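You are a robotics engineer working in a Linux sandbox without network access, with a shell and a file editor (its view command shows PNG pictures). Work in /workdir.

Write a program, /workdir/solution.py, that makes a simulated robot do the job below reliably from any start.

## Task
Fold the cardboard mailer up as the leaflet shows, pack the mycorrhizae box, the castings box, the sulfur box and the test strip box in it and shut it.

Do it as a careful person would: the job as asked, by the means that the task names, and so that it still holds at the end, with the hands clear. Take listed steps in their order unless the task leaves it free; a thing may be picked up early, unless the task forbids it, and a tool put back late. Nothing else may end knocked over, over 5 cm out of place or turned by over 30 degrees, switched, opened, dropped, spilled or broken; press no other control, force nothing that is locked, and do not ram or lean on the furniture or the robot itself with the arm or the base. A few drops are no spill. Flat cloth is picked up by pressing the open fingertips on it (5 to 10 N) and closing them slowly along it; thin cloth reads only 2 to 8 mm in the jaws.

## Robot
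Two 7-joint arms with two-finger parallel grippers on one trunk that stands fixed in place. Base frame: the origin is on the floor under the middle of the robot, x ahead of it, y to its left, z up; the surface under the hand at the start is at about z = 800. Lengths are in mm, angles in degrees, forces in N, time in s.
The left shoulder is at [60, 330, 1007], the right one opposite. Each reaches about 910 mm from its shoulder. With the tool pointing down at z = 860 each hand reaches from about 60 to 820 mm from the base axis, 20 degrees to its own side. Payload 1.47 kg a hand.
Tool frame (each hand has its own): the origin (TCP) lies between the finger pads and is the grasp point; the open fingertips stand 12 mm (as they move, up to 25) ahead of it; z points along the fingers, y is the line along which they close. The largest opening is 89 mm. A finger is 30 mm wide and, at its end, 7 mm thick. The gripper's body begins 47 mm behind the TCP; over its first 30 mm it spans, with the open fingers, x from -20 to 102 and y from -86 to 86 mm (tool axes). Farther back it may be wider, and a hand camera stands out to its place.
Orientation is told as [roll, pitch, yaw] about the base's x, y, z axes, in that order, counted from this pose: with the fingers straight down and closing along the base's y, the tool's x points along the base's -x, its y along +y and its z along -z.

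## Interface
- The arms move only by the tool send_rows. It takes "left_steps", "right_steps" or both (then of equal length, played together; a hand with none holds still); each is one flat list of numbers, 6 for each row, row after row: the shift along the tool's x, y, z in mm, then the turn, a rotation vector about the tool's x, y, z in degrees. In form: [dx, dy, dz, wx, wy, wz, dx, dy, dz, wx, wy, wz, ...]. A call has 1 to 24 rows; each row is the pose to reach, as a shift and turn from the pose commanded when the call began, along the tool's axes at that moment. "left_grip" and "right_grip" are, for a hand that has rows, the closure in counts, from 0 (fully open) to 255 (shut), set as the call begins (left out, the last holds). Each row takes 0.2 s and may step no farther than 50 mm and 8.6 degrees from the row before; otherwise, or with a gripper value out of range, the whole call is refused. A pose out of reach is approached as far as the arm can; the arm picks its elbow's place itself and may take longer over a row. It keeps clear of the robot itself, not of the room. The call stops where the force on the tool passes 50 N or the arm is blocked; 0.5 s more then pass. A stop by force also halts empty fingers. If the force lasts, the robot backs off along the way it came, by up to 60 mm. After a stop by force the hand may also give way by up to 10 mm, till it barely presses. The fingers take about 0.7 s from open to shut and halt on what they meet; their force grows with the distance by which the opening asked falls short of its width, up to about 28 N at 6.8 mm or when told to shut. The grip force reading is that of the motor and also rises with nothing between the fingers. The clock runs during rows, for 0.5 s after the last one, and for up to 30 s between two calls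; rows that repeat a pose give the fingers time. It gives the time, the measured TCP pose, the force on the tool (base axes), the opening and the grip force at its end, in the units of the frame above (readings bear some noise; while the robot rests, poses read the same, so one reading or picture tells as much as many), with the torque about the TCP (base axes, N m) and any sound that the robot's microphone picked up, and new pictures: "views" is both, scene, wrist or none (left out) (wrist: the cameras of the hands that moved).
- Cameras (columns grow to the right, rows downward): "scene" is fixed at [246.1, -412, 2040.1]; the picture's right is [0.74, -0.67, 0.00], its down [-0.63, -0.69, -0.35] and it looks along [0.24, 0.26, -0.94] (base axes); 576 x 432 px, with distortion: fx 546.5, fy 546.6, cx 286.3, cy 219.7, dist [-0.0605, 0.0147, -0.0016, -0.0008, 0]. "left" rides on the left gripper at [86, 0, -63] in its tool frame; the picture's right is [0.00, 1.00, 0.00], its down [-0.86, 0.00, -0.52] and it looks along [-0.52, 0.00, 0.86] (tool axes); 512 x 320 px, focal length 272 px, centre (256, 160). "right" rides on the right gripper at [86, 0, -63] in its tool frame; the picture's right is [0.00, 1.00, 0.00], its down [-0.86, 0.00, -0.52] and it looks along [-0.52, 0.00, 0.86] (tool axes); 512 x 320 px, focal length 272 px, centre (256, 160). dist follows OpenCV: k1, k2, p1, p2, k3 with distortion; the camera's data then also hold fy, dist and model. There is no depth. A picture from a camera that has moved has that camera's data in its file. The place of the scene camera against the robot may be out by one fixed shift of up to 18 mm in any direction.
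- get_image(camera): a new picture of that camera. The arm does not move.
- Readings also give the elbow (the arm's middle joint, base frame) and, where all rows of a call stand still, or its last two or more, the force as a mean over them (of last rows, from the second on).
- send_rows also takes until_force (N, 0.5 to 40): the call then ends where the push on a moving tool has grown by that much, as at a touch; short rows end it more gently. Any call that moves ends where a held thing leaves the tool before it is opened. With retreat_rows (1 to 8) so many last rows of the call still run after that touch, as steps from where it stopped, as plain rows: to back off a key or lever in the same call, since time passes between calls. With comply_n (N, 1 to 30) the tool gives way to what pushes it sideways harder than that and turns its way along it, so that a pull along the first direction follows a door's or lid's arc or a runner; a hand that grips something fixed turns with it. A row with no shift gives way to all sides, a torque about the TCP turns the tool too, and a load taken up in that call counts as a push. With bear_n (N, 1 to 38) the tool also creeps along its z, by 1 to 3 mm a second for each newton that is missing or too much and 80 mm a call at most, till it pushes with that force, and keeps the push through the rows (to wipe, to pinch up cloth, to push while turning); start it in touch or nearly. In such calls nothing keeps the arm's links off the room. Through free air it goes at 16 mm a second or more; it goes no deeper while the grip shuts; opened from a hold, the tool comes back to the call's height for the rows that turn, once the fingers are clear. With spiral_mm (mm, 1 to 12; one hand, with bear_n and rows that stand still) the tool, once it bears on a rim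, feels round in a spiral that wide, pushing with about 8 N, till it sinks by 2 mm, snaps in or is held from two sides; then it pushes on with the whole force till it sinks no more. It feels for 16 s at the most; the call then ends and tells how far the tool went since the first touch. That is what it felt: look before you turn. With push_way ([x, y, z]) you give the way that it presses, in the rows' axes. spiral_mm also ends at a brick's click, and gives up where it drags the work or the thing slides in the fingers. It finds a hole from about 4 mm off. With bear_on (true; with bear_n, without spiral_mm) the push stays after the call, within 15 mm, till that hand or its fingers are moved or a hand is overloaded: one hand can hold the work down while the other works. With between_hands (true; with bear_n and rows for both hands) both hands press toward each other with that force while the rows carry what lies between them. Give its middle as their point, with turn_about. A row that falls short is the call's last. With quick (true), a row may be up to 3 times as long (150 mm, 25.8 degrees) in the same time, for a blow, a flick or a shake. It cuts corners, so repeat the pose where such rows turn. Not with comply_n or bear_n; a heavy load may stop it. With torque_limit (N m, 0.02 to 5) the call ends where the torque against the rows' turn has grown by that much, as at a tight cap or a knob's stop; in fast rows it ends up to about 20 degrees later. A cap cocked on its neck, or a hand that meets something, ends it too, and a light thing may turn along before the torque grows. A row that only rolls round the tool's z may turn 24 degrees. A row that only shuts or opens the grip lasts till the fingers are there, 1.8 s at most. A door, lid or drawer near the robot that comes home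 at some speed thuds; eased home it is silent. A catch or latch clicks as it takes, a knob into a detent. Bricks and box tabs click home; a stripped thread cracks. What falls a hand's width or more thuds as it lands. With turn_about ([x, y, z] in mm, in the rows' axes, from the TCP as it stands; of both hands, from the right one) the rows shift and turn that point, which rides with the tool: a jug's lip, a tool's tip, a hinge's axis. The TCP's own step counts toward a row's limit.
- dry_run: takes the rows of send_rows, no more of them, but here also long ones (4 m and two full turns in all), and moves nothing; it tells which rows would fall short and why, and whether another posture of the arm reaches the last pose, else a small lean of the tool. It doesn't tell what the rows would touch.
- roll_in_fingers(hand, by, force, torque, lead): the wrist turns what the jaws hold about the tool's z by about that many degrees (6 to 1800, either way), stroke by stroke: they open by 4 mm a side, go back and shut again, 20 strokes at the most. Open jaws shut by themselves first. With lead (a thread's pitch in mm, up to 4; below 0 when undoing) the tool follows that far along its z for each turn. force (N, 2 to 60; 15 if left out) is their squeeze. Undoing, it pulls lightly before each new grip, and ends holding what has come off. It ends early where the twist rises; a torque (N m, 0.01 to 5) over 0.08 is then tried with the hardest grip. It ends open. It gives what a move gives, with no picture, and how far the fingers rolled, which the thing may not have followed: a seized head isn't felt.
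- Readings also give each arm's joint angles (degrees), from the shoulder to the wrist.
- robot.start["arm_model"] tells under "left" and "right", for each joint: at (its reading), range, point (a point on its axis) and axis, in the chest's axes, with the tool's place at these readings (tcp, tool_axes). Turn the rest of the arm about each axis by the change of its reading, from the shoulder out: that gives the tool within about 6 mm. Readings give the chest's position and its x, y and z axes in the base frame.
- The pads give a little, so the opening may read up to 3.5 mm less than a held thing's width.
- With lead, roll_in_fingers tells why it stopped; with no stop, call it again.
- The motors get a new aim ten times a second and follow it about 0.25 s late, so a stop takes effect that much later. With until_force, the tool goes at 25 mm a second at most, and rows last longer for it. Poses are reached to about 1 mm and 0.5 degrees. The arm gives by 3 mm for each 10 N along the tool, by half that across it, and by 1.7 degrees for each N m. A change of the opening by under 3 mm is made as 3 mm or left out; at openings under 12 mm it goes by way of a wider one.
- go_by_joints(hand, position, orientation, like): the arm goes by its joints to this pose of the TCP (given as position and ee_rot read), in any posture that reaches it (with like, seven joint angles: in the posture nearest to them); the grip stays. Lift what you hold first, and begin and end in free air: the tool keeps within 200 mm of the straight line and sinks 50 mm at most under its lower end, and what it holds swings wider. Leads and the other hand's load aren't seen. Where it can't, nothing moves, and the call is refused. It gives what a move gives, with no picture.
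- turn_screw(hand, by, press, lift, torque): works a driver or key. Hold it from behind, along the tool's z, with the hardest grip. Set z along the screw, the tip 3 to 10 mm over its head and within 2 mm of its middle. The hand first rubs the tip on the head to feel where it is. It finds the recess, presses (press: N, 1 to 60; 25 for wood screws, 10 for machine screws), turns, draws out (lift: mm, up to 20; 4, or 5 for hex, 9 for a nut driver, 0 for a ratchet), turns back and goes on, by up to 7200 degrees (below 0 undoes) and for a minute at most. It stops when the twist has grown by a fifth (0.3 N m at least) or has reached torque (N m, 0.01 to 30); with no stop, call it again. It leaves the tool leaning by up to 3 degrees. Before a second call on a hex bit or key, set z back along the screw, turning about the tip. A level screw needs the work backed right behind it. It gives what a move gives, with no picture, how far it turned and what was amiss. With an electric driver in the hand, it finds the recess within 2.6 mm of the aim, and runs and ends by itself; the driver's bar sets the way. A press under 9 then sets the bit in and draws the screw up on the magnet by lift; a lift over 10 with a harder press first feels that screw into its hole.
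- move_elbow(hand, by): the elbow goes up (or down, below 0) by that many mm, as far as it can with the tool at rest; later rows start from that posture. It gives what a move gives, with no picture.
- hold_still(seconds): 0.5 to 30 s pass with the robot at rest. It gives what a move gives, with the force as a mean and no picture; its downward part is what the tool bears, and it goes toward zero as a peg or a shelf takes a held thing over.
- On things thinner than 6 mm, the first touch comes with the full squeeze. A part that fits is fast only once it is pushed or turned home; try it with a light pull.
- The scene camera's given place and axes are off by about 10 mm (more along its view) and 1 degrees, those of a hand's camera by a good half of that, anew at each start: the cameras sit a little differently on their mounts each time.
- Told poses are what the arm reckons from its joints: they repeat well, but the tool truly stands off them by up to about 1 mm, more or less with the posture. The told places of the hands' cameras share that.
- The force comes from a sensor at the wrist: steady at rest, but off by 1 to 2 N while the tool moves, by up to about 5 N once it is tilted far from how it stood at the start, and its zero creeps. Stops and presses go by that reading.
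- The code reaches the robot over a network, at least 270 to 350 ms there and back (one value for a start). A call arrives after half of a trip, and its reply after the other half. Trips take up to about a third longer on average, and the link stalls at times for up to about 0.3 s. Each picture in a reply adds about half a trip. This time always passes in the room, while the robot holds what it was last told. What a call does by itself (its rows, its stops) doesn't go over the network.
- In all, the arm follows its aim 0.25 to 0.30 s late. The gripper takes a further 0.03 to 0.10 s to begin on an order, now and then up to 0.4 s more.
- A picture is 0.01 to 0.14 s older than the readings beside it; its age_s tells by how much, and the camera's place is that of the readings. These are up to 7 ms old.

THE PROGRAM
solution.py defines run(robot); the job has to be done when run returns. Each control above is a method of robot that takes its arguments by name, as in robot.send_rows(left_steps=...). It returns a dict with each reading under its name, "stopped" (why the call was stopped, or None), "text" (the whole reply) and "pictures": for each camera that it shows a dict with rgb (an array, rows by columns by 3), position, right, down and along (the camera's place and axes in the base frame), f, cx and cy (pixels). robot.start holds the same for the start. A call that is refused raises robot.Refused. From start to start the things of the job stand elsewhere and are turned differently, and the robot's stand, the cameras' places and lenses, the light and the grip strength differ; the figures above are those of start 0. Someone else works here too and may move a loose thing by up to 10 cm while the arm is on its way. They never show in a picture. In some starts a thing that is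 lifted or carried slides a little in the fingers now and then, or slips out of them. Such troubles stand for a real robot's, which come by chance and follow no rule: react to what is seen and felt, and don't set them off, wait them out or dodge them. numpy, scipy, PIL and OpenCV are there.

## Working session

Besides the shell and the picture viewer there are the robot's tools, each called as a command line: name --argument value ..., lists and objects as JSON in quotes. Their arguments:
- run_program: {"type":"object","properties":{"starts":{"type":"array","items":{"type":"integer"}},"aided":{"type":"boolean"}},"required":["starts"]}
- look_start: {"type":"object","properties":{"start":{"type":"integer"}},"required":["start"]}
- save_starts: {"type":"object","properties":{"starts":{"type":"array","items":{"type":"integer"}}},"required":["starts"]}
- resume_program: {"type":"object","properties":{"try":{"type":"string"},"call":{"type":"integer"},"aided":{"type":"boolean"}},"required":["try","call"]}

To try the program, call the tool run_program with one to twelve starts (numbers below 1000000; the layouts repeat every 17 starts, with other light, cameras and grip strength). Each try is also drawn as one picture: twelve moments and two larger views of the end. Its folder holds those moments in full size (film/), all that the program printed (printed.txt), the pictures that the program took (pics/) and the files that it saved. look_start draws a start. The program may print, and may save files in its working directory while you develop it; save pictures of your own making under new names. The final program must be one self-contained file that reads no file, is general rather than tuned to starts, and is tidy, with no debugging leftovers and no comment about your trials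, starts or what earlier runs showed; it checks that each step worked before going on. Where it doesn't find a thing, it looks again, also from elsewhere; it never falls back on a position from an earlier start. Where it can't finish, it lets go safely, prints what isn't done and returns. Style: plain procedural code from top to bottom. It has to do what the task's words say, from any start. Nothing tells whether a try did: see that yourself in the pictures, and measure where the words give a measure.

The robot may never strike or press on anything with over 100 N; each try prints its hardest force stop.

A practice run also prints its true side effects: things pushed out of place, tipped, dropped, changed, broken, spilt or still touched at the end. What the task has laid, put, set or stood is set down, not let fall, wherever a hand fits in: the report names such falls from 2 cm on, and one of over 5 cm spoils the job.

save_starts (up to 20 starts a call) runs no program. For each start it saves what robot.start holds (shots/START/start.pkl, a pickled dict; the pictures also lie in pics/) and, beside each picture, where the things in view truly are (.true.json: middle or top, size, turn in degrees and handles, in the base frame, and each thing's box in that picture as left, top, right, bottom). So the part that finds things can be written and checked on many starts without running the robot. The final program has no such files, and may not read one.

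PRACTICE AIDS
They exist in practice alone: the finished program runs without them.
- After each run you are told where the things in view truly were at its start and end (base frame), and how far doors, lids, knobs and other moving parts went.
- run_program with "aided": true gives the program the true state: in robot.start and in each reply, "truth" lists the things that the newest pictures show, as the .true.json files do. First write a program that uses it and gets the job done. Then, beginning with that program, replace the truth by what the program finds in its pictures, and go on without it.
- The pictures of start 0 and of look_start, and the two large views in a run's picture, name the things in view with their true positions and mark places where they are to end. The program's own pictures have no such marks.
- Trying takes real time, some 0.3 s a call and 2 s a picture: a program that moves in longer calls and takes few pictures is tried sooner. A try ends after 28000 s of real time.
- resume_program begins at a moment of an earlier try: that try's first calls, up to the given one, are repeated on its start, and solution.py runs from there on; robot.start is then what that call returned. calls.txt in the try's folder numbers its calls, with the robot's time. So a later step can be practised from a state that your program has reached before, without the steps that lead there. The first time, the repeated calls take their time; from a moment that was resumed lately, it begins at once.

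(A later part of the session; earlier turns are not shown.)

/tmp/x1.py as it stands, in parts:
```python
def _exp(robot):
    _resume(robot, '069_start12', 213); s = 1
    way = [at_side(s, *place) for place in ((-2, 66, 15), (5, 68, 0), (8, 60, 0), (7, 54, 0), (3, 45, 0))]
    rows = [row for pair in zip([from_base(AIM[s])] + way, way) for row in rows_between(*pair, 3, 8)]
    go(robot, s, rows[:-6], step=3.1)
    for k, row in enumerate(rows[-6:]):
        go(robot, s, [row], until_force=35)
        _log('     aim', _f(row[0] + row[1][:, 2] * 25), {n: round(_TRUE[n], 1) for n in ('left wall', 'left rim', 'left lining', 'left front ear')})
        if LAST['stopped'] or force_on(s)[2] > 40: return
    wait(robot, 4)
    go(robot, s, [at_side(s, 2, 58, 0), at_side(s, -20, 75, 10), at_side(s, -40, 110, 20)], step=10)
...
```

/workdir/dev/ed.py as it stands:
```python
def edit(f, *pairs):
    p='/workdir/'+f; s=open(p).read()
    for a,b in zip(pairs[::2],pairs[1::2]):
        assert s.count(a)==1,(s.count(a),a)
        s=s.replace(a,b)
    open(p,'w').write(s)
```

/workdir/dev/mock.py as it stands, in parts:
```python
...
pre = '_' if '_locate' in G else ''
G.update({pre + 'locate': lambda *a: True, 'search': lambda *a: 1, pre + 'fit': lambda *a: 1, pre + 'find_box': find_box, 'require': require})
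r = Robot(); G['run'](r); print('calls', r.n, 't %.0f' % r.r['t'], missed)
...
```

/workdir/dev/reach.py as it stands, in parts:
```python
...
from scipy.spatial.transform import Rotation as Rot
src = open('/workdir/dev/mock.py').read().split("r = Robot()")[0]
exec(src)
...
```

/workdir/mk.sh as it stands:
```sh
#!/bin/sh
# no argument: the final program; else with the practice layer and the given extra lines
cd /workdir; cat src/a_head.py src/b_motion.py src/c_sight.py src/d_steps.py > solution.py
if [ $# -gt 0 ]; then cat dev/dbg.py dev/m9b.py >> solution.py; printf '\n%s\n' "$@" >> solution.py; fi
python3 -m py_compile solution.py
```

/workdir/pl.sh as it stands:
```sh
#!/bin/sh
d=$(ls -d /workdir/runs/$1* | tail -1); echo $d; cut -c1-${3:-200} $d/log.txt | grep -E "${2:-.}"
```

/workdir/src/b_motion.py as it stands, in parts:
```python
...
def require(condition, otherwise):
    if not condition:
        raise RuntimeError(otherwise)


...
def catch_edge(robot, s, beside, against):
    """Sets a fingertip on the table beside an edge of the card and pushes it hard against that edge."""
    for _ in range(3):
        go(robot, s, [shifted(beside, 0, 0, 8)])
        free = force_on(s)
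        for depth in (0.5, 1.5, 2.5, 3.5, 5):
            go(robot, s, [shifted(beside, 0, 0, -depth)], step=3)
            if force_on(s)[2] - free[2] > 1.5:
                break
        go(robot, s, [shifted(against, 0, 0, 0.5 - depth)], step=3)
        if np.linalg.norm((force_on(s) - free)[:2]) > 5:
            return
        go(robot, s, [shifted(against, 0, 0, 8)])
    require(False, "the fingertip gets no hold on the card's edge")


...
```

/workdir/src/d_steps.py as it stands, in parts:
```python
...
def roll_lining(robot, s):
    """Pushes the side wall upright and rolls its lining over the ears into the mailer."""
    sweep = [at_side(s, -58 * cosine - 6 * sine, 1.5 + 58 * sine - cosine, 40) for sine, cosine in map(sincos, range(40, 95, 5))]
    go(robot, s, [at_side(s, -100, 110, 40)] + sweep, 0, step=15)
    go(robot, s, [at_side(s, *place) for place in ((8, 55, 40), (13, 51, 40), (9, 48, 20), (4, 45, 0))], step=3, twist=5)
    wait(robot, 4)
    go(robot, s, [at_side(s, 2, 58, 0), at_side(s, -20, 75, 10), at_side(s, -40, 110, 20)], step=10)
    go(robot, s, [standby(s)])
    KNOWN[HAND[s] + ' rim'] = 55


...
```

resume_program --try "069_start12" --call 213 --aided true

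```text
start 12: the program ran to its end; ended at 559 s after 9 calls; force stops 0; side effects: kit box right side is still touched; kit box right inner is still touched; picture: runs/072_start12/film.png
truly, at the start (base frame, mm): cardboard mailer middle [499.0, 39.0, 801.0], turned -78.0 degrees; mycorrhizae box middle [406.0, 310.0, 810.0], turned 11.0 degrees; cardboard mailer inside top [503.0, 40.0, 803.0], turned -78.0 degrees; castings box middle [521.0, 305.0, 810.0], turned -31.0 degrees; sulfur box middle [433.0, -244.0, 810.0], turned -3.0 degrees; test strip box middle [544.0, -259.0, 810.0], turned 0.0 degrees; cardboard mailer right front ear middle [446.0, -82.0, 801.0], turned to -0.0 degrees (shut 90.0, open 0.0); cardboard mailer front wall middle [423.0, 23.0, 801.0], turned to 0.0 degrees (shut 90.0, open 0.0); cardboard mailer right outer wall middle [522.0, -74.0, 801.0], turned to -0.0 degrees (shut 90.0, open 0.0); cardboard mailer right wall top middle [528.0, -103.0, 801.0], turned to -0.0 degrees (shut 90.0, open 0.0); cardboard mailer left front ear middle [403.0, 128.0, 801.0], turned to -0.0 degrees (shut 90.0, open 0.0); cardboard mailer right inner wall middle [534.0, -132.0, 801.0], turned to -0.0 degrees (shut 90.0, open 0.0); cardboard mailer left wall top middle [470.0, 181.0, 801.0], turned to -0.0 degrees (shut 90.0, open 0.0); cardboard mailer left outer wall middle [476.0, 151.0, 801.0], turned to -0.0 degrees (shut 90.0, open 0.0); cardboard mailer left inner wall middle [464.0, 209.0, 801.0], turned to -0.0 degrees (shut 90.0, open 0.0); cardboard mailer right back ear middle [596.0, -51.0, 801.0], turned to 0.0 degrees (shut 90.0, open 0.0)
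truly, at the end (base frame, mm): cardboard mailer middle [479.0, 35.0, 801.0], turned -84.0 degrees; mycorrhizae box middle [406.0, 310.0, 810.0], turned 11.0 degrees; cardboard mailer inside top [483.0, 36.0, 803.0], turned -84.0 degrees; castings box middle [521.0, 305.0, 810.0], turned -31.0 degrees; sulfur box middle [433.0, -244.0, 810.0], turned -3.0 degrees; test strip box middle [544.0, -259.0, 810.0], turned 0.0 degrees; cardboard mailer right wall top middle [488.0, -49.0, 854.0], turned to 94.9 degrees (shut 90.0, open 0.0); cardboard mailer right outer wall middle [488.0, -53.0, 828.0], turned to 89.6 degrees (shut 90.0, open 0.0); cardboard mailer right inner wall middle [487.0, -46.0, 828.0], turned to 85.6 degrees (shut 90.0, open 0.0); cardboard mailer right front ear middle [459.0, -52.0, 826.0], turned to 89.4 degrees (shut 90.0, open 0.0); cardboard mailer left inner wall middle [469.0, 139.0, 870.0], turned to 28.5 degrees (shut 90.0, open 0.0); cardboard mailer left lid wing middle [520.0, 136.0, 905.0], turned to 1.4 degrees (shut 90.0, open 0.0); cardboard mailer right lid wing middle [539.0, -55.0, 905.0], turned to 0.1 degrees (shut 90.0, open 0.0); cardboard mailer front wall middle [428.0, 30.0, 828.0], turned to 90.3 degrees (shut 90.0, open 0.0); cardboard mailer back wall middle [530.0, 40.0, 828.0], turned to 90.1 degrees (shut 90.0, open 0.0); cardboard mailer lid middle [530.0, 40.0, 904.0], turned to 0.9 degrees (shut 90.0, open 0.0)
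truly, parts that move: cardboard mailer right front ear turns from 90 (shut) to 0 (open) degrees: -0 at the start, -0 to 89.5 on the way, 89.4 at the end; cardboard mailer front wall turns from 90 (shut) to 0 (open) degrees: 0 at the start, 0 to 90.3 on the way, 90.3 at the end; cardboard mailer right outer wall turns from 90 (shut) to 0 (open) degrees: -0 at the start, -0 to 89.6 on the way, 89.6 at the end; cardboard mailer right wall top turns from 90 (shut) to 0 (open) degrees: -0 at the start, -0 to 94.9 on the way, 94.9 at the end; cardboard mailer left front ear turns from 90 (shut) to 0 (open) degrees: -0 at the start, -0 to 90.1 on the way, 88.9 at the end; cardboard mailer right inner wall turns from 90 (shut) to 0 (open) degrees: -0 at the start, -0 to 86.1 on the way, 85.6 at the end; cardboard mailer left wall top turns from 90 (shut) to 0 (open) degrees: -0 at the start, -0 to 85.8 on the way, 48.7 at the end; cardboard mailer left outer wall turns from 90 (shut) to 0 (open) degrees: -0 at the start, -0 to 90.5 on the way, 81.8 at the end
```

```bash
cd /workdir && ./pl.sh 072 . 220
```

```text
/workdir/runs/072_start12
214 run:1182 L(-10,80,62) F(-2.5,1.9,7.8) w0 [r (2.8,0.9,13)] lw=90 lrim=29 llin=56 @[479, 35, 6, 0]
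215 run:1182 L(-10,79,61) F(-2.7,0.2,10) w0 [r (1.7,0.2,15)] lrim=35 llin=54
     aim (-10,81,56) {'left wall': 90.5, 'left rim': 35.4, 'left lining': 53.7, 'left front ear': 90.0}
216 run:1182 L(-10,78,60) F(-2.6,-1.4,12) w0 [r (-0.4,-0.4,17)] lrim=44 llin=49
     aim (-10,81,54) {'left wall': 89.9, 'left rim': 44.5, 'left lining': 49.1, 'left front ear': 89.5}
217 run:1182 L(-9.5,80,57) F(-1.1,-0.3,10) w0 [r (-0.4,-0.6,17)] lw=86 lrim=73 llin=36
     aim (-10,82,52) {'left wall': 85.8, 'left rim': 72.6, 'left lining': 36.5, 'left front ear': 89.2}
218 run:1182 L(-10,82,55) F(-0.9,0.2,8.1) w0 [r (-1.1,-0.7,16)] lw=83 lrim=85 llin=29
     aim (-10,83,50) {'left wall': 82.9, 'left rim': 85.3, 'left lining': 29.0, 'left front ear': 88.9}
219 run:1182 L(-9.2,81,56) F(-1.9,0,6.6) w0 lrim=81
     aim (-10,84,47) {'left wall': 82.7, 'left rim': 81.4, 'left lining': 28.6, 'left front ear': 88.9}
220 run:1182 L(-9.1,82,55) F(-2.5,0,9.0) w0 lrim=86
     aim (-10,85,45) {'left wall': 81.8, 'left rim': 85.5, 'left lining': 28.6, 'left front ear': 88.9}
221 run:1182 [l (-2.2,0.3,8.9)]
222 run:1182 L(-10,127,116) w0 lrim=49
END F=90 B=90 LID=1 TUCK=-0 lfe=89 rfe=89 lbe=89 rbe=89 lwg=1 rwg=0 lw=82 rw=90 lrim=49 rrim=95 llin=28 rlin=86 {'myco': '(-45,280,10,0.0)', 'cast': '(69,263,10,0.0)', 'sulf': '(-74,-274,10,0.0)', 'test': '(35,-300,10,0.
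```

```bash
cd /workdir && sed -i "s|        if LAST\['stopped'\] or force_on(s)\[2\] > 40: return|        _log(LAST['text'] if k in (3,4) else '', LAST['stopped'], LAST['right_position'])|" /tmp/x1.py && ./mk.sh "$(cat /tmp/x1.py)" && tail -14 solution.py; tail -12 runs/072_start12/calls.txt
```

```text
_MODEL = {'left': {'at': [63.6, -34.5, -24.66, 118.48, -13.76, 93.37, -137.86], 'range': [[-175.0, 175.0], [-116.0, 118.0], [-175.0, 175.0], [-3.0, 181.0], [-175.0, 175.0], [-95.0, 178.0], [-175.0, 175.0]], 'point': [[60.0, 330.0, 0.0], [60.0, 330.0, 0.0], [-13.8, 478.7, 241.5], [23.3, 453.2, 268.5], [286.2, 240.8, 364.0], [286.2, 240.8, 364.0], [342.7, 190.0, 267.1]], 'axis': [[0.0, 0.0, -1.0], [0.8957, 0.4446, 0.0], [0.2518, -0.5073, -0.8241], [0.6611, 0.7121, -0.2364], [-0.7413, 0.6685, -0.0594], [0.6696, 0.7427, 0.0011], [-0.0011, -0.0004, 1.0]], 'slides': [False, False, False, False, False, False, False], 'tcp': [342.9, 190.0, 117.3], 'tool_axes': [[-1.0, -0.0018, -0.0011], [-0.0018, 1.0, 0.0004], [0.0011, 0.0004, -1.0]]}, 'right': {'at': [45.85, -8.82, -16.71, 114.41, -2.65, 74.06, -149.93], 'range': [[-175.0, 175.0], [-116.0, 118.0], [-175.0, 175.0], [-3.0, 181.0], [-175.0, 175.0], [-95.0, 178.0], [-175.0, 175.0]], 'point': [[60.0, -330.0, 0.0], [60.0, -330.0, 0.0], [28.7, -362.2, 289.5], [74.1, -337.1, 297.2], [379.4, -164.6, 277.6], [379.4, -164.6, 277.6], [445.2, -126.6, 180.6]], 'axis': [[0.0, 0.0, 1.0], [-0.7175, 0.6965, 0.0], [-0.1068, -0.1101, 0.9882], [-0.4893, 0.871, 0.0441], [0.8323, 0.4815, -0.2747], [-0.5008, 0.8656, -0.0003], [0.0, -0.0003, -1.0]], 'slides': [False, False, False, False, False, False, False], 'tcp': [445.2, -126.6, 30.8], 'tool_axes': [[-1.0, 0.0003, 0.0], [0.0003, 1.0, -0.0003], [0.0, -0.0003, -1.0]]}}

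def _exp(robot):
    _resume(robot, '069_start12', 213); s = 1
    way = [at_side(s, *place) for place in ((-2, 66, 15), (5, 68, 0), (8, 60, 0), (7, 54, 0), (3, 45, 0))]
    rows = [row for pair in zip([from_base(AIM[s])] + way, way) for row in rows_between(*pair, 3, 8)]
    go(robot, s, rows[:-6], step=3.1)
    for k, row in enumerate(rows[-6:]):
        go(robot, s, [row], until_force=35)
        _log('     aim', _f(row[0] + row[1][:, 2] * 25), {n: round(_TRUE[n], 1) for n in ('left wall', 'left rim', 'left lining', 'left front ear')})
        _log(LAST['text'] if k in (3,4) else '', LAST['stopped'], LAST['right_position'])
    wait(robot, 4)
    go(robot, s, [at_side(s, 2, 58, 0), at_side(s, -20, 75, 10), at_side(s, -40, 110, 20)], step=10)
_main = _exp
211 534.0 s send_rows
212 535.0 s send_rows
213 540.3 s send_rows
214 544.2 s send_rows
215 545.4 s send_rows
216 546.5 s send_rows
217 547.5 s send_rows
218 548.6 s send_rows
219 550.2 s send_rows
220 551.3 s send_rows
221 556.1 s hold_still
222 559.3 s send_rows
```

resume_program --try "069_start12" --call 213 --aided true

```text
start 12: the program ran to its end; ended at 559 s after 9 calls; force stops 0; side effects: kit box right side is still touched; kit box right inner is still touched; picture: runs/073_start12/film.png
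truly, at the start (base frame, mm): cardboard mailer middle [499.0, 39.0, 801.0], turned -78.0 degrees; mycorrhizae box middle [406.0, 310.0, 810.0], turned 11.0 degrees; cardboard mailer inside top [503.0, 40.0, 803.0], turned -78.0 degrees; castings box middle [521.0, 305.0, 810.0], turned -31.0 degrees; sulfur box middle [433.0, -244.0, 810.0], turned -3.0 degrees; test strip box middle [544.0, -259.0, 810.0], turned 0.0 degrees; cardboard mailer right front ear middle [446.0, -82.0, 801.0], turned to -0.0 degrees (shut 90.0, open 0.0); cardboard mailer front wall middle [423.0, 23.0, 801.0], turned to 0.0 degrees (shut 90.0, open 0.0); cardboard mailer right outer wall middle [522.0, -74.0, 801.0], turned to -0.0 degrees (shut 90.0, open 0.0); cardboard mailer right wall top middle [528.0, -103.0, 801.0], turned to -0.0 degrees (shut 90.0, open 0.0); cardboard mailer left front ear middle [403.0, 128.0, 801.0], turned to -0.0 degrees (shut 90.0, open 0.0); cardboard mailer right inner wall middle [534.0, -132.0, 801.0], turned to -0.0 degrees (shut 90.0, open 0.0); cardboard mailer left wall top middle [470.0, 181.0, 801.0], turned to -0.0 degrees (shut 90.0, open 0.0); cardboard mailer left outer wall middle [476.0, 151.0, 801.0], turned to -0.0 degrees (shut 90.0, open 0.0); cardboard mailer left inner wall middle [464.0, 209.0, 801.0], turned to -0.0 degrees (shut 90.0, open 0.0); cardboard mailer right back ear middle [596.0, -51.0, 801.0], turned to 0.0 degrees (shut 90.0, open 0.0)
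truly, at the end (base frame, mm): cardboard mailer middle [479.0, 35.0, 801.0], turned -84.0 degrees; mycorrhizae box middle [406.0, 310.0, 810.0], turned 11.0 degrees; cardboard mailer inside top [483.0, 36.0, 803.0], turned -84.0 degrees; castings box middle [521.0, 305.0, 810.0], turned -31.0 degrees; sulfur box middle [433.0, -244.0, 810.0], turned -3.0 degrees; test strip box middle [544.0, -259.0, 810.0], turned 0.0 degrees; cardboard mailer right wall top middle [488.0, -49.0, 854.0], turned to 94.9 degrees (shut 90.0, open 0.0); cardboard mailer right outer wall middle [488.0, -53.0, 828.0], turned to 89.6 degrees (shut 90.0, open 0.0); cardboard mailer right inner wall middle [487.0, -46.0, 828.0], turned to 85.6 degrees (shut 90.0, open 0.0); cardboard mailer right front ear middle [459.0, -52.0, 826.0], turned to 89.4 degrees (shut 90.0, open 0.0); cardboard mailer left inner wall middle [469.0, 139.0, 870.0], turned to 28.5 degrees (shut 90.0, open 0.0); cardboard mailer left lid wing middle [520.0, 136.0, 905.0], turned to 1.4 degrees (shut 90.0, open 0.0); cardboard mailer right lid wing middle [539.0, -55.0, 905.0], turned to 0.1 degrees (shut 90.0, open 0.0); cardboard mailer front wall middle [428.0, 30.0, 828.0], turned to 90.3 degrees (shut 90.0, open 0.0); cardboard mailer back wall middle [530.0, 40.0, 828.0], turned to 90.1 degrees (shut 90.0, open 0.0); cardboard mailer lid middle [530.0, 40.0, 904.0], turned to 0.9 degrees (shut 90.0, open 0.0)
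truly, parts that move: cardboard mailer right front ear turns from 90 (shut) to 0 (open) degrees: -0 at the start, -0 to 89.5 on the way, 89.4 at the end; cardboard mailer front wall turns from 90 (shut) to 0 (open) degrees: 0 at the start, 0 to 90.3 on the way, 90.3 at the end; cardboard mailer right outer wall turns from 90 (shut) to 0 (open) degrees: -0 at the start, -0 to 89.6 on the way, 89.6 at the end; cardboard mailer right wall top turns from 90 (shut) to 0 (open) degrees: -0 at the start, -0 to 94.9 on the way, 94.9 at the end; cardboard mailer left front ear turns from 90 (shut) to 0 (open) degrees: -0 at the start, -0 to 90.1 on the way, 88.9 at the end; cardboard mailer right inner wall turns from 90 (shut) to 0 (open) degrees: -0 at the start, -0 to 86.1 on the way, 85.6 at the end; cardboard mailer left wall top turns from 90 (shut) to 0 (open) degrees: -0 at the start, -0 to 85.8 on the way, 48.7 at the end; cardboard mailer left outer wall turns from 90 (shut) to 0 (open) degrees: -0 at the start, -0 to 90.5 on the way, 81.8 at the end
```

```bash
cd /workdir && ./pl.sh 073 . 220
```

```text
/workdir/runs/073_start12
214 run:1182 L(-10,80,62) F(-2.5,1.9,7.8) w0 [r (2.8,0.9,13)] lw=90 lrim=29 llin=56 @[479, 35, 6, 0]
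215 run:1182 L(-10,79,61) F(-2.7,0.2,10) w0 [r (1.7,0.2,15)] lrim=35 llin=54
     aim (-10,81,56) {'left wall': 90.5, 'left rim': 35.4, 'left lining': 53.7, 'left front ear': 90.0}
 None [479.1, -50.4, 848.4]
216 run:1182 L(-10,78,60) F(-2.6,-1.4,12) w0 [r (-0.4,-0.4,17)] lrim=44 llin=49
     aim (-10,81,54) {'left wall': 89.9, 'left rim': 44.5, 'left lining': 49.1, 'left front ear': 89.5}
 None [479.2, -50.4, 848.2]
217 run:1182 L(-9.5,80,57) F(-1.1,-0.3,10) w0 [r (-0.4,-0.6,17)] lw=86 lrim=73 llin=36
     aim (-10,82,52) {'left wall': 85.8, 'left rim': 72.6, 'left lining': 36.5, 'left front ear': 89.2}
 None [479.2, -50.4, 848.0]
218 run:1182 L(-10,82,55) F(-0.9,0.2,8.1) w0 [r (-1.1,-0.7,16)] lw=83 lrim=85 llin=29
     aim (-10,83,50) {'left wall': 82.9, 'left rim': 85.3, 'left lining': 29.0, 'left front ear': 88.9}
t: 548.6
left_position: [461.1, 116.5, 880.4]
left_ee_rot: [-0.1, -0.1, 5.8]
left_force: [-0.9, 0.2, 8.1]
left_wrist_torque: [0.06, 0.06, -0.04]
left_width: 0.0
left_grip_force: 22.7
left_joint angles: [132.4, -16.2, -101.8, 127.3, -20.5, 51.0, -130.9]
left_elbow: [160.1, 362.9, 1285.0]
right_position: [479.2, -50.4, 847.9]
right_ee_rot: [0.3, -8.5, 5.6]
right_force: [-1.1, -0.7, 15.9]
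right_wrist_torque: [-0.06, -0.04, -0.02]
right_width: 9.6
right_grip_force: 28.0
right_joint angles: [87.9, 19.2, -54.2, 125.9, 19.4, 36.6, -164.3]
right_elbow: [107.0, -206.0, 1273.9]
left joints allow a turn about the tool's z of: [70.0, -320.0]
chest position: [-0.3, 0.0, 1007.0]
chest axes: [[1.0, 0.0, 0.0004], [0.0, 1.0, 0.0], [-0.0004, 0.0, 1.0]] None [479.2, -50.4, 847.9]
219 run:1182 L(-9.2,81,56) F(-1.9,0,6.6) w0 lrim=81
     aim (-10,84,47) {'left wall': 82.7, 'left rim': 81.4, 'left lining': 28.6, 'left front ear': 88.9}
t: 550.2
left_position: [461.4, 116.4, 880.9]
left_ee_rot: [0.0, -0.1, 5.8]
left_force: [-1.9, 0.0, 6.6]
left_wrist_torque: [0.08, 0.07, 0.02]
left_width: 0.0
left_grip_force: 22.6
left_joint angles: [132.3, -16.3, -101.7, 127.2, -20.6, 51.2, -130.8]
left_elbow: [160.0, 364.0, 1285.0]
right_position: [479.1, -50.6, 847.9]
right_ee_rot: [0.2, -8.4, 5.5]
right_force: [-0.7, -0.2, 0.3]
right_wrist_torque: [-0.12, -0.21, 0.13]
right_width: 9.6
right_grip_force: 28.1
right_joint angles: [87.9, 19.1, -54.1, 125.9, 19.1, 36.6, -164.0]
right_elbow: [106.8, -206.9, 1274.0]
left joints allow a turn about the tool's z of: [70.0, -320.0]
chest position: [-0.1, 0.0, 1007.0]
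chest axes: [[1.0, 0.0, 0.0001], [0.0, 1.0, 0.0], [-0.0001, 0.0, 1.0]] None [479.1, -50.6, 847.9]
220 run:1182 L(-9.1,82,55) F(-2.5,0,9.0) w0 lrim=86
     aim (-10,85,45) {'left wall': 81.8, 'left rim': 85.5, 'left lining': 28.6, 'left front ear': 88.9}
 None [479.2, -50.7, 847.9]
221 run:1182 [l (-2.2,0.3,8.9)]
222 run:1182 L(-10,127,116) w0 lrim=49
END F=90 B=90 LID=1 TUCK=-0 lfe=89 rfe=89 lbe=89 rbe=89 lwg=1 rwg=0 lw=82 rw=90 lrim=49 rrim=95 llin=28 rlin=86 {'myco': '(-45,280,10,0.0)', 'cast': '(69,263,10,0.0)', 'sulf': '(-74,-274,10,0.0)', 'test': '(35,-300,10,0.
```

```bash
cd /workdir && python3 - <<'E'
import sys; sys.path.insert(0,'dev')
from ed import edit
edit('src/d_steps.py', "for place in ((8, 55, 40), (13, 51, 40), (9, 48, 20), (4, 45, 0))], step=3, twist=5)",
 "for place in ((-2, 66, 15), (5, 68, 0), (8, 60, 0), (7, 54, 0), (4.5, 46, 0))], step=3)")
edit('src/b_motion.py', """    require(False, "the fingertip gets no hold on the card's edge")""", """    raise RuntimeError("the fingertip gets no hold on the card's edge")""")
edit('dev/mock.py', "'require': require}", "'require': require, 'catch_edge': lambda *a: None}")
E
./mk.sh '_HELP = False' && python3 dev/mock.py; nproc
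```

```text
!! The mailer is folded, packed and shut.
The mailer is folded, packed and shut.
calls 364 t 949 {'the hand finds nothing to press on': 10}
2
```

run_program --starts '[16,0,7,8,9,11]' --aided true

```text
start 16: the program ran to its end; ended at 1053 s after 448 calls; force stops 0; side effects: none; picture: runs/074_start16/film.png
truly, at the start (base frame, mm): cardboard mailer middle [599.0, 92.0, 801.0], turned -98.0 degrees; mycorrhizae box middle [499.0, 375.0, 810.0], turned -4.0 degrees; cardboard mailer inside top [603.0, 92.0, 803.0], turned -98.0 degrees; castings box middle [602.0, 370.0, 810.0], turned -6.0 degrees; sulfur box middle [502.0, -175.0, 810.0], turned -21.0 degrees; test strip box middle [611.0, -209.0, 810.0], turned 14.0 degrees; cardboard mailer right front ear middle [507.0, -3.0, 801.0], turned to -0.0 degrees (shut 90.0, open 0.0); cardboard mailer right inner wall middle [574.0, -80.0, 801.0], turned to -0.0 degrees (shut 90.0, open 0.0); cardboard mailer right wall top middle [578.0, -51.0, 801.0], turned to -0.0 degrees (shut 90.0, open 0.0); cardboard mailer right outer wall middle [582.0, -22.0, 801.0], turned to -0.0 degrees (shut 90.0, open 0.0); cardboard mailer front wall middle [522.0, 103.0, 801.0], turned to 0.0 degrees (shut 90.0, open 0.0); cardboard mailer left front ear middle [538.0, 209.0, 801.0], turned to -0.0 degrees (shut 90.0, open 0.0); cardboard mailer right back ear middle [659.0, -25.0, 801.0], turned to 0.0 degrees (shut 90.0, open 0.0); cardboard mailer left wall top middle [620.0, 236.0, 801.0], turned to -0.0 degrees (shut 90.0, open 0.0); cardboard mailer left outer wall middle [615.0, 206.0, 801.0], turned to -0.0 degrees (shut 90.0, open 0.0); cardboard mailer left inner wall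 middle [624.0, 264.0, 801.0], turned to -0.0 degrees (shut 90.0, open 0.0)
truly, at the end (base frame, mm): mycorrhizae box middle [527.0, 132.0, 813.0], turned -87.0 degrees; cardboard mailer inside top [506.0, 98.0, 803.0], turned -86.0 degrees; castings box middle [480.0, 130.0, 813.0], turned 93.0 degrees; sulfur box middle [530.0, 65.0, 813.0], turned 94.0 degrees; test strip box middle [484.0, 62.0, 813.0], turned 91.0 degrees; cardboard mailer right wall top middle [508.0, 12.0, 854.0], turned to 93.4 degrees (shut 90.0, open 0.0); cardboard mailer left wall top middle [497.0, 182.0, 854.0], turned to 93.5 degrees (shut 90.0, open 0.0); cardboard mailer right outer wall middle [508.0, 9.0, 828.0], turned to 89.5 degrees (shut 90.0, open 0.0); cardboard mailer left outer wall middle [497.0, 186.0, 828.0], turned to 89.5 degrees (shut 90.0, open 0.0); cardboard mailer right lid wing middle [508.0, 20.0, 833.0], turned to 88.8 degrees (shut 90.0, open 0.0); cardboard mailer left lid wing middle [498.0, 175.0, 833.0], turned to 88.8 degrees (shut 90.0, open 0.0); cardboard mailer right inner wall middle [507.0, 16.0, 828.0], turned to 85.8 degrees (shut 90.0, open 0.0); cardboard mailer lid middle [503.0, 97.0, 852.0], turned to 91.5 degrees (shut 90.0, open 0.0); cardboard mailer front wall middle [451.0, 94.0, 828.0], turned to 89.4 degrees (shut 90.0, open 0.0); cardboard mailer tuck flap middle [454.0, 94.0, 827.0], turned to 88.0 degrees (shut 90.0, open 0.0); cardboard mailer back wall middle [553.0, 101.0, 828.0], turned to 90.9 degrees (shut 90.0, open 0.0)
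truly, parts that move: cardboard mailer right front ear turns from 90 (shut) to 0 (open) degrees: -0 at the start, -3.6 to 150.1 on the way, 89.4 at the end; cardboard mailer right inner wall turns from 90 (shut) to 0 (open) degrees: -0 at the start, -0 to 109.2 on the way, 85.8 at the end; cardboard mailer right wall top turns from 90 (shut) to 0 (open) degrees: -0 at the start, -0.2 to 98.2 on the way, 93.4 at the end; cardboard mailer right outer wall turns from 90 (shut) to 0 (open) degrees: -0 at the start, -0 to 90.6 on the way, 89.5 at the end; cardboard mailer front wall turns from 90 (shut) to 0 (open) degrees: 0 at the start, 0 to 136.3 on the way, 89.4 at the end; cardboard mailer left front ear turns from 90 (shut) to 0 (open) degrees: -0 at the start, -3.6 to 147.5 on the way, 89.4 at the end; cardboard mailer right back ear turns from 90 (shut) to 0 (open) degrees: 0 at the start, -9.7 to 142.6 on the way, 89.4 at the end; cardboard mailer left wall top turns from 90 (shut) to 0 (open) degrees: -0 at the start, -0 to 98.1 on the way, 93.5 at the end
Could not pack the castings box: it has slipped out of the jaws
Could not shut the lid: the lid does not stay shut
The mailer is folded, packed and shut.

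start 0: the program ran to its end; ended at 952 s after 387 calls; force stops 2, the hardest at 50 N; side effects: none; picture: runs/074_start0/film.png
truly, at the start (base frame, mm): cardboard mailer middle [520.0, 11.0, 801.0], turned -109.0 degrees; mycorrhizae box middle [391.0, 261.0, 810.0], turned 11.0 degrees; cardboard mailer inside top [524.0, 9.0, 803.0], turned -109.0 degrees; castings box middle [515.0, 240.0, 810.0], turned 17.0 degrees; sulfur box middle [397.0, -297.0, 810.0], turned -13.0 degrees; test strip box middle [527.0, -312.0, 810.0], turned -25.0 degrees; cardboard mailer right inner wall middle [462.0, -153.0, 801.0], turned to -0.0 degrees (shut 90.0, open 0.0); cardboard mailer right wall top middle [472.0, -126.0, 801.0], turned to -0.0 degrees (shut 90.0, open 0.0); cardboard mailer right outer wall middle [482.0, -98.0, 801.0], turned to -0.0 degrees (shut 90.0, open 0.0); cardboard mailer right front ear middle [412.0, -65.0, 801.0], turned to -0.0 degrees (shut 90.0, open 0.0); cardboard mailer right back ear middle [557.0, -116.0, 801.0], turned to 0.0 degrees (shut 90.0, open 0.0); cardboard mailer left front ear middle [483.0, 137.0, 801.0], turned to -0.0 degrees (shut 90.0, open 0.0); cardboard mailer front wall middle [446.0, 36.0, 801.0], turned to 0.0 degrees (shut 90.0, open 0.0); cardboard mailer right lid wing middle [634.0, -132.0, 801.0], turned to 0.0 degrees (shut 90.0, open 0.0); small spray bottle middle [620.0, -485.0, 912.0], turned 110.0 degrees; cardboard mailer left outer wall middle [558.0, 119.0, 801.0], turned to -0.0 degrees (shut 90.0, open 0.0)
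truly, at the end (base frame, mm): cardboard mailer inside top [487.0, -10.0, 803.0], turned -95.0 degrees; cardboard mailer left wall top middle [490.0, 76.0, 855.0], turned to 80.5 degrees (shut 90.0, open 0.0); cardboard mailer right wall top middle [475.0, -94.0, 854.0], turned to 93.2 degrees (shut 90.0, open 0.0); cardboard mailer left outer wall middle [491.0, 79.0, 828.0], turned to 89.5 degrees (shut 90.0, open 0.0); cardboard mailer right outer wall middle [475.0, -97.0, 828.0], turned to 89.5 degrees (shut 90.0, open 0.0); cardboard mailer left inner wall middle [490.0, 72.0, 830.0], turned to 98.6 degrees (shut 90.0, open 0.0); cardboard mailer left lid wing middle [490.0, 68.0, 833.0], turned to 88.8 degrees (shut 90.0, open 0.0); cardboard mailer right lid wing middle [476.0, -86.0, 833.0], turned to 88.8 degrees (shut 90.0, open 0.0); cardboard mailer right inner wall middle [475.0, -90.0, 828.0], turned to 86.0 degrees (shut 90.0, open 0.0); cardboard mailer lid middle [483.0, -9.0, 852.0], turned to 91.5 degrees (shut 90.0, open 0.0); cardboard mailer front wall middle [431.0, -5.0, 828.0], turned to 89.2 degrees (shut 90.0, open 0.0); cardboard mailer tuck flap middle [434.0, -5.0, 827.0], turned to 88.0 degrees (shut 90.0, open 0.0); cardboard mailer back wall middle [534.0, -14.0, 828.0], turned to 91.2 degrees (shut 90.0, open 0.0); small spray bottle middle [620.0, -485.0, 912.0], turned 110.0 degrees; small spray bottle trigger middle [630.0, -514.0, 980.0], turned to -0.0 degrees (shut 0.0, open 20.0); mycorrhizae pouch middle [809.0, 378.0, 854.0], turned -121.0 degrees
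truly, parts that move: cardboard mailer right inner wall turns from 90 (shut) to 0 (open) degrees: -0 at the start, -0 to 109.2 on the way, 86 at the end; cardboard mailer right wall top turns from 90 (shut) to 0 (open) degrees: -0 at the start, -0 to 94.9 on the way, 93.2 at the end; cardboard mailer right outer wall turns from 90 (shut) to 0 (open) degrees: -0 at the start, -0.1 to 92 on the way, 89.5 at the end; cardboard mailer right front ear turns from 90 (shut) to 0 (open) degrees: -0 at the start, -5.5 to 151 on the way, 89.4 at the end; cardboard mailer right back ear turns from 90 (shut) to 0 (open) degrees: 0 at the start, -9.6 to 144.9 on the way, 89.4 at the end; cardboard mailer left front ear turns from 90 (shut) to 0 (open) degrees: -0 at the start, -5.5 to 147.1 on the way, 89.4 at the end; cardboard mailer front wall turns from 90 (shut) to 0 (open) degrees: 0 at the start, 0 to 137.3 on the way, 89.2 at the end; cardboard mailer right lid wing turns from 90 (shut) to 0 (open) degrees: 0 at the start, -1 to 143.4 on the way, 88.8 at the end
The mailer is folded, packed and shut.

start 7: the program ran to its end; ended at 972 s after 404 calls; force stops 0; side effects: none; picture: runs/074_start7/film.png
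truly, at the start (base frame, mm): cardboard mailer middle [553.0, -55.0, 801.0], turned -68.0 degrees; mycorrhizae box middle [443.0, 189.0, 810.0], turned 3.0 degrees; cardboard mailer inside top [557.0, -54.0, 803.0], turned -68.0 degrees; castings box middle [597.0, 222.0, 810.0], turned -16.0 degrees; sulfur box middle [443.0, -320.0, 810.0], turned -12.0 degrees; test strip box middle [586.0, -352.0, 810.0], turned 20.0 degrees; cardboard mailer front wall middle [481.0, -84.0, 801.0], turned to 0.0 degrees (shut 90.0, open 0.0); cardboard mailer right front ear middle [522.0, -183.0, 801.0], turned to -0.0 degrees (shut 90.0, open 0.0); cardboard mailer left inner wall middle [488.0, 106.0, 801.0], turned to -0.0 degrees (shut 90.0, open 0.0); cardboard mailer left front ear middle [442.0, 15.0, 801.0], turned to -0.0 degrees (shut 90.0, open 0.0); cardboard mailer left wall top middle [499.0, 79.0, 801.0], turned to -0.0 degrees (shut 90.0, open 0.0); cardboard mailer left outer wall middle [510.0, 51.0, 801.0], turned to -0.0 degrees (shut 90.0, open 0.0); cardboard mailer right outer wall middle [596.0, -162.0, 801.0], turned to -0.0 degrees (shut 90.0, open 0.0); cardboard mailer right wall top middle [607.0, -190.0, 801.0], turned to -0.0 degrees (shut 90.0, open 0.0); cardboard mailer right inner wall middle [618.0, -217.0, 801.0], turned to -0.0 degrees (shut 90.0, open 0.0); cardboard mailer left back ear middle [584.0, 73.0, 801.0], turned to 0.0 degrees (shut 90.0, open 0.0)
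truly, at the end (base frame, mm): cardboard mailer inside top [519.0, -65.0, 803.0], turned -86.0 degrees; cardboard mailer left wall top middle [509.0, 20.0, 854.0], turned to 92.1 degrees (shut 90.0, open 0.0); cardboard mailer right wall top middle [521.0, -150.0, 854.0], turned to 93.5 degrees (shut 90.0, open 0.0); cardboard mailer left outer wall middle [509.0, 23.0, 828.0], turned to 89.5 degrees (shut 90.0, open 0.0); cardboard mailer right outer wall middle [521.0, -153.0, 828.0], turned to 89.5 degrees (shut 90.0, open 0.0); cardboard mailer left lid wing middle [510.0, 12.0, 833.0], turned to 88.8 degrees (shut 90.0, open 0.0); cardboard mailer left inner wall middle [509.0, 16.0, 829.0], turned to 87.1 degrees (shut 90.0, open 0.0); cardboard mailer right lid wing middle [521.0, -142.0, 833.0], turned to 88.8 degrees (shut 90.0, open 0.0); cardboard mailer right inner wall middle [521.0, -146.0, 828.0], turned to 85.7 degrees (shut 90.0, open 0.0); cardboard mailer lid middle [515.0, -65.0, 852.0], turned to 91.5 degrees (shut 90.0, open 0.0); cardboard mailer front wall middle [463.0, -68.0, 828.0], turned to 89.3 degrees (shut 90.0, open 0.0); cardboard mailer tuck flap middle [466.0, -68.0, 827.0], turned to 88.0 degrees (shut 90.0, open 0.0); cardboard mailer back wall middle [566.0, -62.0, 828.0], turned to 91.2 degrees (shut 90.0, open 0.0); small spray bottle middle [670.0, -535.0, 912.0], turned 110.0 degrees; small spray bottle trigger middle [681.0, -564.0, 980.0], turned to -0.0 degrees (shut 0.0, open 20.0)
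truly, parts that move: cardboard mailer front wall turns from 90 (shut) to 0 (open) degrees: 0 at the start, 0 to 137.2 on the way, 89.3 at the end; cardboard mailer right front ear turns from 90 (shut) to 0 (open) degrees: -0 at the start, -5.3 to 150.3 on the way, 89.4 at the end; cardboard mailer left inner wall turns from 90 (shut) to 0 (open) degrees: -0 at the start, -0 to 102.7 on the way, 87.1 at the end; cardboard mailer left front ear turns from 90 (shut) to 0 (open) degrees: -0 at the start, -5.3 to 151 on the way, 89.4 at the end; cardboard mailer left wall top turns from 90 (shut) to 0 (open) degrees: -0 at the start, -0.3 to 94.8 on the way, 92.1 at the end; cardboard mailer left outer wall turns from 90 (shut) to 0 (open) degrees: -0 at the start, -0.1 to 90.5 on the way, 89.5 at the end; cardboard mailer right outer wall turns from 90 (shut) to 0 (open) degrees: -0 at the start, -0.1 to 90.5 on the way, 89.5 at the end; cardboard mailer right wall top turns from 90 (shut) to 0 (open) degrees: -0 at the start, -0.1 to 97.6 on the way, 93.5 at the end
Could not pack the mycorrhizae box: it has been moved
The mailer is folded, packed and shut.

start 8: the program ran to its end; ended at 996 s after 393 calls; force stops 1, the hardest at 50 N; side effects: none; picture: runs/074_start8/film.png
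truly, at the start (base frame, mm): cardboard mailer middle [564.0, 33.0, 801.0], turned -62.0 degrees; mycorrhizae box middle [482.0, 273.0, 810.0], turned 1.0 degrees; cardboard mailer inside top [568.0, 35.0, 803.0], turned -62.0 degrees; castings box middle [587.0, 264.0, 810.0], turned 9.0 degrees; sulfur box middle [445.0, -261.0, 810.0], turned 1.0 degrees; test strip box middle [565.0, -295.0, 810.0], turned 5.0 degrees; cardboard mailer front wall middle [496.0, -3.0, 801.0], turned to 0.0 degrees (shut 90.0, open 0.0); cardboard mailer right front ear middle [547.0, -97.0, 801.0], turned to -0.0 degrees (shut 90.0, open 0.0); cardboard mailer left front ear middle [446.0, 92.0, 801.0], turned to -0.0 degrees (shut 90.0, open 0.0); cardboard mailer left inner wall middle [483.0, 187.0, 801.0], turned to -0.0 degrees (shut 90.0, open 0.0); cardboard mailer left wall top middle [496.0, 161.0, 801.0], turned to -0.0 degrees (shut 90.0, open 0.0); cardboard mailer left outer wall middle [510.0, 135.0, 801.0], turned to -0.0 degrees (shut 90.0, open 0.0); cardboard mailer right outer wall middle [618.0, -68.0, 801.0], turned to -0.0 degrees (shut 90.0, open 0.0); cardboard mailer right wall top middle [632.0, -94.0, 801.0], turned to -0.0 degrees (shut 90.0, open 0.0); cardboard mailer left back ear middle [582.0, 164.0, 801.0], turned to 0.0 degrees (shut 90.0, open 0.0); cardboard mailer right inner wall middle [646.0, -120.0, 801.0], turned to -0.0 degrees (shut 90.0, open 0.0)
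truly, at the end (base frame, mm): mycorrhizae box middle [537.0, 52.0, 813.0], turned -83.0 degrees; cardboard mailer inside top [516.0, 15.0, 803.0], turned -83.0 degrees; castings box middle [492.0, 46.0, 813.0], turned 98.0 degrees; sulfur box middle [542.0, -16.0, 813.0], turned 98.0 degrees; test strip box middle [500.0, -20.0, 813.0], turned 97.0 degrees; cardboard mailer right wall top middle [522.0, -70.0, 854.0], turned to 93.2 degrees (shut 90.0, open 0.0); cardboard mailer left wall top middle [501.0, 99.0, 854.0], turned to 92.6 degrees (shut 90.0, open 0.0); cardboard mailer right outer wall middle [523.0, -74.0, 828.0], turned to 89.5 degrees (shut 90.0, open 0.0); cardboard mailer left outer wall middle [501.0, 102.0, 828.0], turned to 89.5 degrees (shut 90.0, open 0.0); cardboard mailer right lid wing middle [522.0, -63.0, 833.0], turned to 88.8 degrees (shut 90.0, open 0.0); cardboard mailer left lid wing middle [503.0, 91.0, 833.0], turned to 88.8 degrees (shut 90.0, open 0.0); cardboard mailer right inner wall middle [522.0, -67.0, 828.0], turned to 86.0 degrees (shut 90.0, open 0.0); cardboard mailer left inner wall middle [502.0, 95.0, 829.0], turned to 86.7 degrees (shut 90.0, open 0.0); cardboard mailer lid middle [512.0, 14.0, 852.0], turned to 91.2 degrees (shut 90.0, open 0.0); cardboard mailer front wall middle [460.0, 8.0, 828.0], turned to 89.1 degrees (shut 90.0, open 0.0); cardboard mailer tuck flap middle [463.0, 8.0, 827.0], turned to 88.3 degrees (shut 90.0, open 0.0)
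truly, parts that move: cardboard mailer front wall turns from 90 (shut) to 0 (open) degrees: 0 at the start, 0 to 136.3 on the way, 89.1 at the end; cardboard mailer right front ear turns from 90 (shut) to 0 (open) degrees: -0 at the start, -3.6 to 150.8 on the way, 89.4 at the end; cardboard mailer left front ear turns from 90 (shut) to 0 (open) degrees: -0 at the start, -3.6 to 148.8 on the way, 89.4 at the end; cardboard mailer left inner wall turns from 90 (shut) to 0 (open) degrees: -0 at the start, -0 to 107.6 on the way, 86.7 at the end; cardboard mailer left wall top turns from 90 (shut) to 0 (open) degrees: -0 at the start, -0 to 98.1 on the way, 92.6 at the end; cardboard mailer left outer wall turns from 90 (shut) to 0 (open) degrees: -0 at the start, -0.1 to 90.5 on the way, 89.5 at the end; cardboard mailer right outer wall turns from 90 (shut) to 0 (open) degrees: -0 at the start, -0.1 to 90.7 on the way, 89.5 at the end; cardboard mailer right wall top turns from 90 (shut) to 0 (open) degrees: -0 at the start, -0.2 to 98.1 on the way, 93.2 at the end
The mailer is folded, packed and shut.

start 9: the program ran to its end; ended at 988 s after 409 calls; force stops 0; side effects: none; picture: runs/074_start9/film.png
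truly, at the start (base frame, mm): cardboard mailer middle [599.0, 67.0, 801.0], turned -100.0 degrees; mycorrhizae box middle [522.0, 305.0, 810.0], turned -31.0 degrees; cardboard mailer inside top [603.0, 66.0, 803.0], turned -100.0 degrees; castings box middle [617.0, 309.0, 810.0], turned -9.0 degrees; sulfur box middle [499.0, -262.0, 810.0], turned 16.0 degrees; test strip box middle [615.0, -255.0, 810.0], turned 11.0 degrees; cardboard mailer right front ear middle [505.0, -26.0, 801.0], turned to -0.0 degrees (shut 90.0, open 0.0); cardboard mailer right inner wall middle [569.0, -105.0, 801.0], turned to -0.0 degrees (shut 90.0, open 0.0); cardboard mailer right wall top middle [574.0, -76.0, 801.0], turned to -0.0 degrees (shut 90.0, open 0.0); cardboard mailer right outer wall middle [579.0, -47.0, 801.0], turned to -0.0 degrees (shut 90.0, open 0.0); cardboard mailer front wall middle [522.0, 80.0, 801.0], turned to 0.0 degrees (shut 90.0, open 0.0); cardboard mailer right back ear middle [656.0, -52.0, 801.0], turned to 0.0 degrees (shut 90.0, open 0.0); cardboard mailer back wall middle [676.0, 53.0, 801.0], turned to -0.0 degrees (shut 90.0, open 0.0); cardboard mailer left front ear middle [542.0, 185.0, 801.0], turned to -0.0 degrees (shut 90.0, open 0.0); cardboard mailer right lid wing middle [735.0, -55.0, 801.0], turned to 0.0 degrees (shut 90.0, open 0.0); cardboard mailer lid middle [751.0, 40.0, 801.0], turned to -0.0 degrees (shut 90.0, open 0.0)
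truly, at the end (base frame, mm): mycorrhizae box middle [540.0, 68.0, 813.0], turned -86.0 degrees; cardboard mailer inside top [519.0, 34.0, 803.0], turned -86.0 degrees; castings box middle [497.0, 66.0, 813.0], turned -88.0 degrees; sulfur box middle [546.0, 2.0, 813.0], turned 95.0 degrees; test strip box middle [501.0, -1.0, 813.0], turned 94.0 degrees; cardboard mailer right wall top middle [521.0, -51.0, 854.0], turned to 93.2 degrees (shut 90.0, open 0.0); cardboard mailer left wall top middle [509.0, 119.0, 854.0], turned to 93.7 degrees (shut 90.0, open 0.0); cardboard mailer right outer wall middle [521.0, -55.0, 828.0], turned to 89.5 degrees (shut 90.0, open 0.0); cardboard mailer left outer wall middle [509.0, 122.0, 828.0], turned to 89.5 degrees (shut 90.0, open 0.0); cardboard mailer right lid wing middle [521.0, -44.0, 833.0], turned to 88.8 degrees (shut 90.0, open 0.0); cardboard mailer left lid wing middle [510.0, 111.0, 833.0], turned to 88.8 degrees (shut 90.0, open 0.0); cardboard mailer right inner wall middle [520.0, -48.0, 828.0], turned to 86.0 degrees (shut 90.0, open 0.0); cardboard mailer left inner wall middle [509.0, 115.0, 828.0], turned to 85.6 degrees (shut 90.0, open 0.0); cardboard mailer lid middle [515.0, 34.0, 852.0], turned to 91.3 degrees (shut 90.0, open 0.0); cardboard mailer front wall middle [463.0, 30.0, 828.0], turned to 89.1 degrees (shut 90.0, open 0.0); cardboard mailer tuck flap middle [466.0, 30.0, 827.0], turned to 88.2 degrees (shut 90.0, open 0.0)
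truly, parts that move: cardboard mailer right front ear turns from 90 (shut) to 0 (open) degrees: -0 at the start, -5 to 147.5 on the way, 89.4 at the end; cardboard mailer right inner wall turns from 90 (shut) to 0 (open) degrees: -0 at the start, -0 to 107.6 on the way, 86 at the end; cardboard mailer right wall top turns from 90 (shut) to 0 (open) degrees: -0 at the start, -0.2 to 98.2 on the way, 93.2 at the end; cardboard mailer right outer wall turns from 90 (shut) to 0 (open) degrees: -0 at the start, -0.1 to 92.6 on the way, 89.5 at the end; cardboard mailer front wall turns from 90 (shut) to 0 (open) degrees: 0 at the start, 0 to 137.1 on the way, 89.1 at the end; cardboard mailer right back ear turns from 90 (shut) to 0 (open) degrees: 0 at the start, -9.1 to 143.5 on the way, 89.4 at the end; cardboard mailer back wall turns from 90 (shut) to 0 (open) degrees: -0 at the start, -0 to 99.2 on the way, 91.4 at the end; cardboard mailer left front ear turns from 90 (shut) to 0 (open) degrees: -0 at the start, -5 to 144.5 on the way, 89.4 at the end
Could not pack the castings box: it has slipped out of the jaws
The mailer is folded, packed and shut.

start 11: the program ran to its end; ended at 984 s after 400 calls; force stops 0; side effects: none; picture: runs/074_start11/film.png
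truly, at the start (base frame, mm): cardboard mailer middle [587.0, -41.0, 801.0], turned -98.0 degrees; mycorrhizae box middle [503.0, 198.0, 810.0], turned -31.0 degrees; cardboard mailer inside top [591.0, -42.0, 803.0], turned -98.0 degrees; castings box middle [605.0, 214.0, 810.0], turned 14.0 degrees; sulfur box middle [516.0, -356.0, 810.0], turned -5.0 degrees; test strip box middle [616.0, -354.0, 810.0], turned -19.0 degrees; cardboard mailer left front ear middle [526.0, 75.0, 801.0], turned to -0.0 degrees (shut 90.0, open 0.0); cardboard mailer right front ear middle [496.0, -137.0, 801.0], turned to -0.0 degrees (shut 90.0, open 0.0); cardboard mailer front wall middle [510.0, -31.0, 801.0], turned to 0.0 degrees (shut 90.0, open 0.0); cardboard mailer left wall top middle [607.0, 102.0, 801.0], turned to -0.0 degrees (shut 90.0, open 0.0); cardboard mailer left inner wall middle [611.0, 131.0, 801.0], turned to -0.0 degrees (shut 90.0, open 0.0); cardboard mailer left outer wall middle [603.0, 73.0, 801.0], turned to -0.0 degrees (shut 90.0, open 0.0); cardboard mailer right wall top middle [567.0, -185.0, 801.0], turned to -0.0 degrees (shut 90.0, open 0.0); cardboard mailer right inner wall middle [563.0, -214.0, 801.0], turned to -0.0 degrees (shut 90.0, open 0.0); cardboard mailer right outer wall middle [571.0, -155.0, 801.0], turned to -0.0 degrees (shut 90.0, open 0.0); cardboard mailer right back ear middle [648.0, -158.0, 801.0], turned to 0.0 degrees (shut 90.0, open 0.0)
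truly, at the end (base frame, mm): cardboard mailer inside top [510.0, -68.0, 803.0], turned -86.0 degrees; cardboard mailer left wall top middle [499.0, 17.0, 854.0], turned to 91.4 degrees (shut 90.0, open 0.0); cardboard mailer right wall top middle [512.0, -153.0, 854.0], turned to 93.5 degrees (shut 90.0, open 0.0); cardboard mailer left outer wall middle [499.0, 20.0, 828.0], turned to 89.5 degrees (shut 90.0, open 0.0); cardboard mailer right outer wall middle [512.0, -157.0, 828.0], turned to 89.5 degrees (shut 90.0, open 0.0); cardboard mailer left lid wing middle [500.0, 9.0, 833.0], turned to 88.8 degrees (shut 90.0, open 0.0); cardboard mailer left inner wall middle [500.0, 13.0, 829.0], turned to 87.8 degrees (shut 90.0, open 0.0); cardboard mailer right lid wing middle [512.0, -146.0, 833.0], turned to 88.8 degrees (shut 90.0, open 0.0); cardboard mailer right inner wall middle [512.0, -150.0, 828.0], turned to 85.8 degrees (shut 90.0, open 0.0); cardboard mailer lid middle [506.0, -68.0, 852.0], turned to 91.3 degrees (shut 90.0, open 0.0); cardboard mailer front wall middle [454.0, -72.0, 828.0], turned to 89.1 degrees (shut 90.0, open 0.0); cardboard mailer tuck flap middle [457.0, -72.0, 827.0], turned to 88.2 degrees (shut 90.0, open 0.0); cardboard mailer back wall middle [556.0, -65.0, 828.0], turned to 91.3 degrees (shut 90.0, open 0.0); small spray bottle middle [720.0, -535.0, 912.0], turned 110.0 degrees
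truly, parts that move: cardboard mailer left front ear turns from 90 (shut) to 0 (open) degrees: -0 at the start, -4.2 to 147 on the way, 89.4 at the end; cardboard mailer right front ear turns from 90 (shut) to 0 (open) degrees: -0 at the start, -4.2 to 150.1 on the way, 89.4 at the end; cardboard mailer front wall turns from 90 (shut) to 0 (open) degrees: 0 at the start, 0 to 136.7 on the way, 89.1 at the end; cardboard mailer left wall top turns from 90 (shut) to 0 (open) degrees: -0 at the start, -0.2 to 96.1 on the way, 91.4 at the end; cardboard mailer left inner wall turns from 90 (shut) to 0 (open) degrees: -0 at the start, -0 to 110.2 on the way, 87.8 at the end; cardboard mailer left outer wall turns from 90 (shut) to 0 (open) degrees: -0 at the start, -0 to 90.5 on the way, 89.5 at the end; cardboard mailer right wall top turns from 90 (shut) to 0 (open) degrees: -0 at the start, -0.1 to 98.2 on the way, 93.5 at the end; cardboard mailer right inner wall turns from 90 (shut) to 0 (open) degrees: -0 at the start, -0 to 108.8 on the way, 85.8 at the end
The mailer is folded, packed and shut.
```

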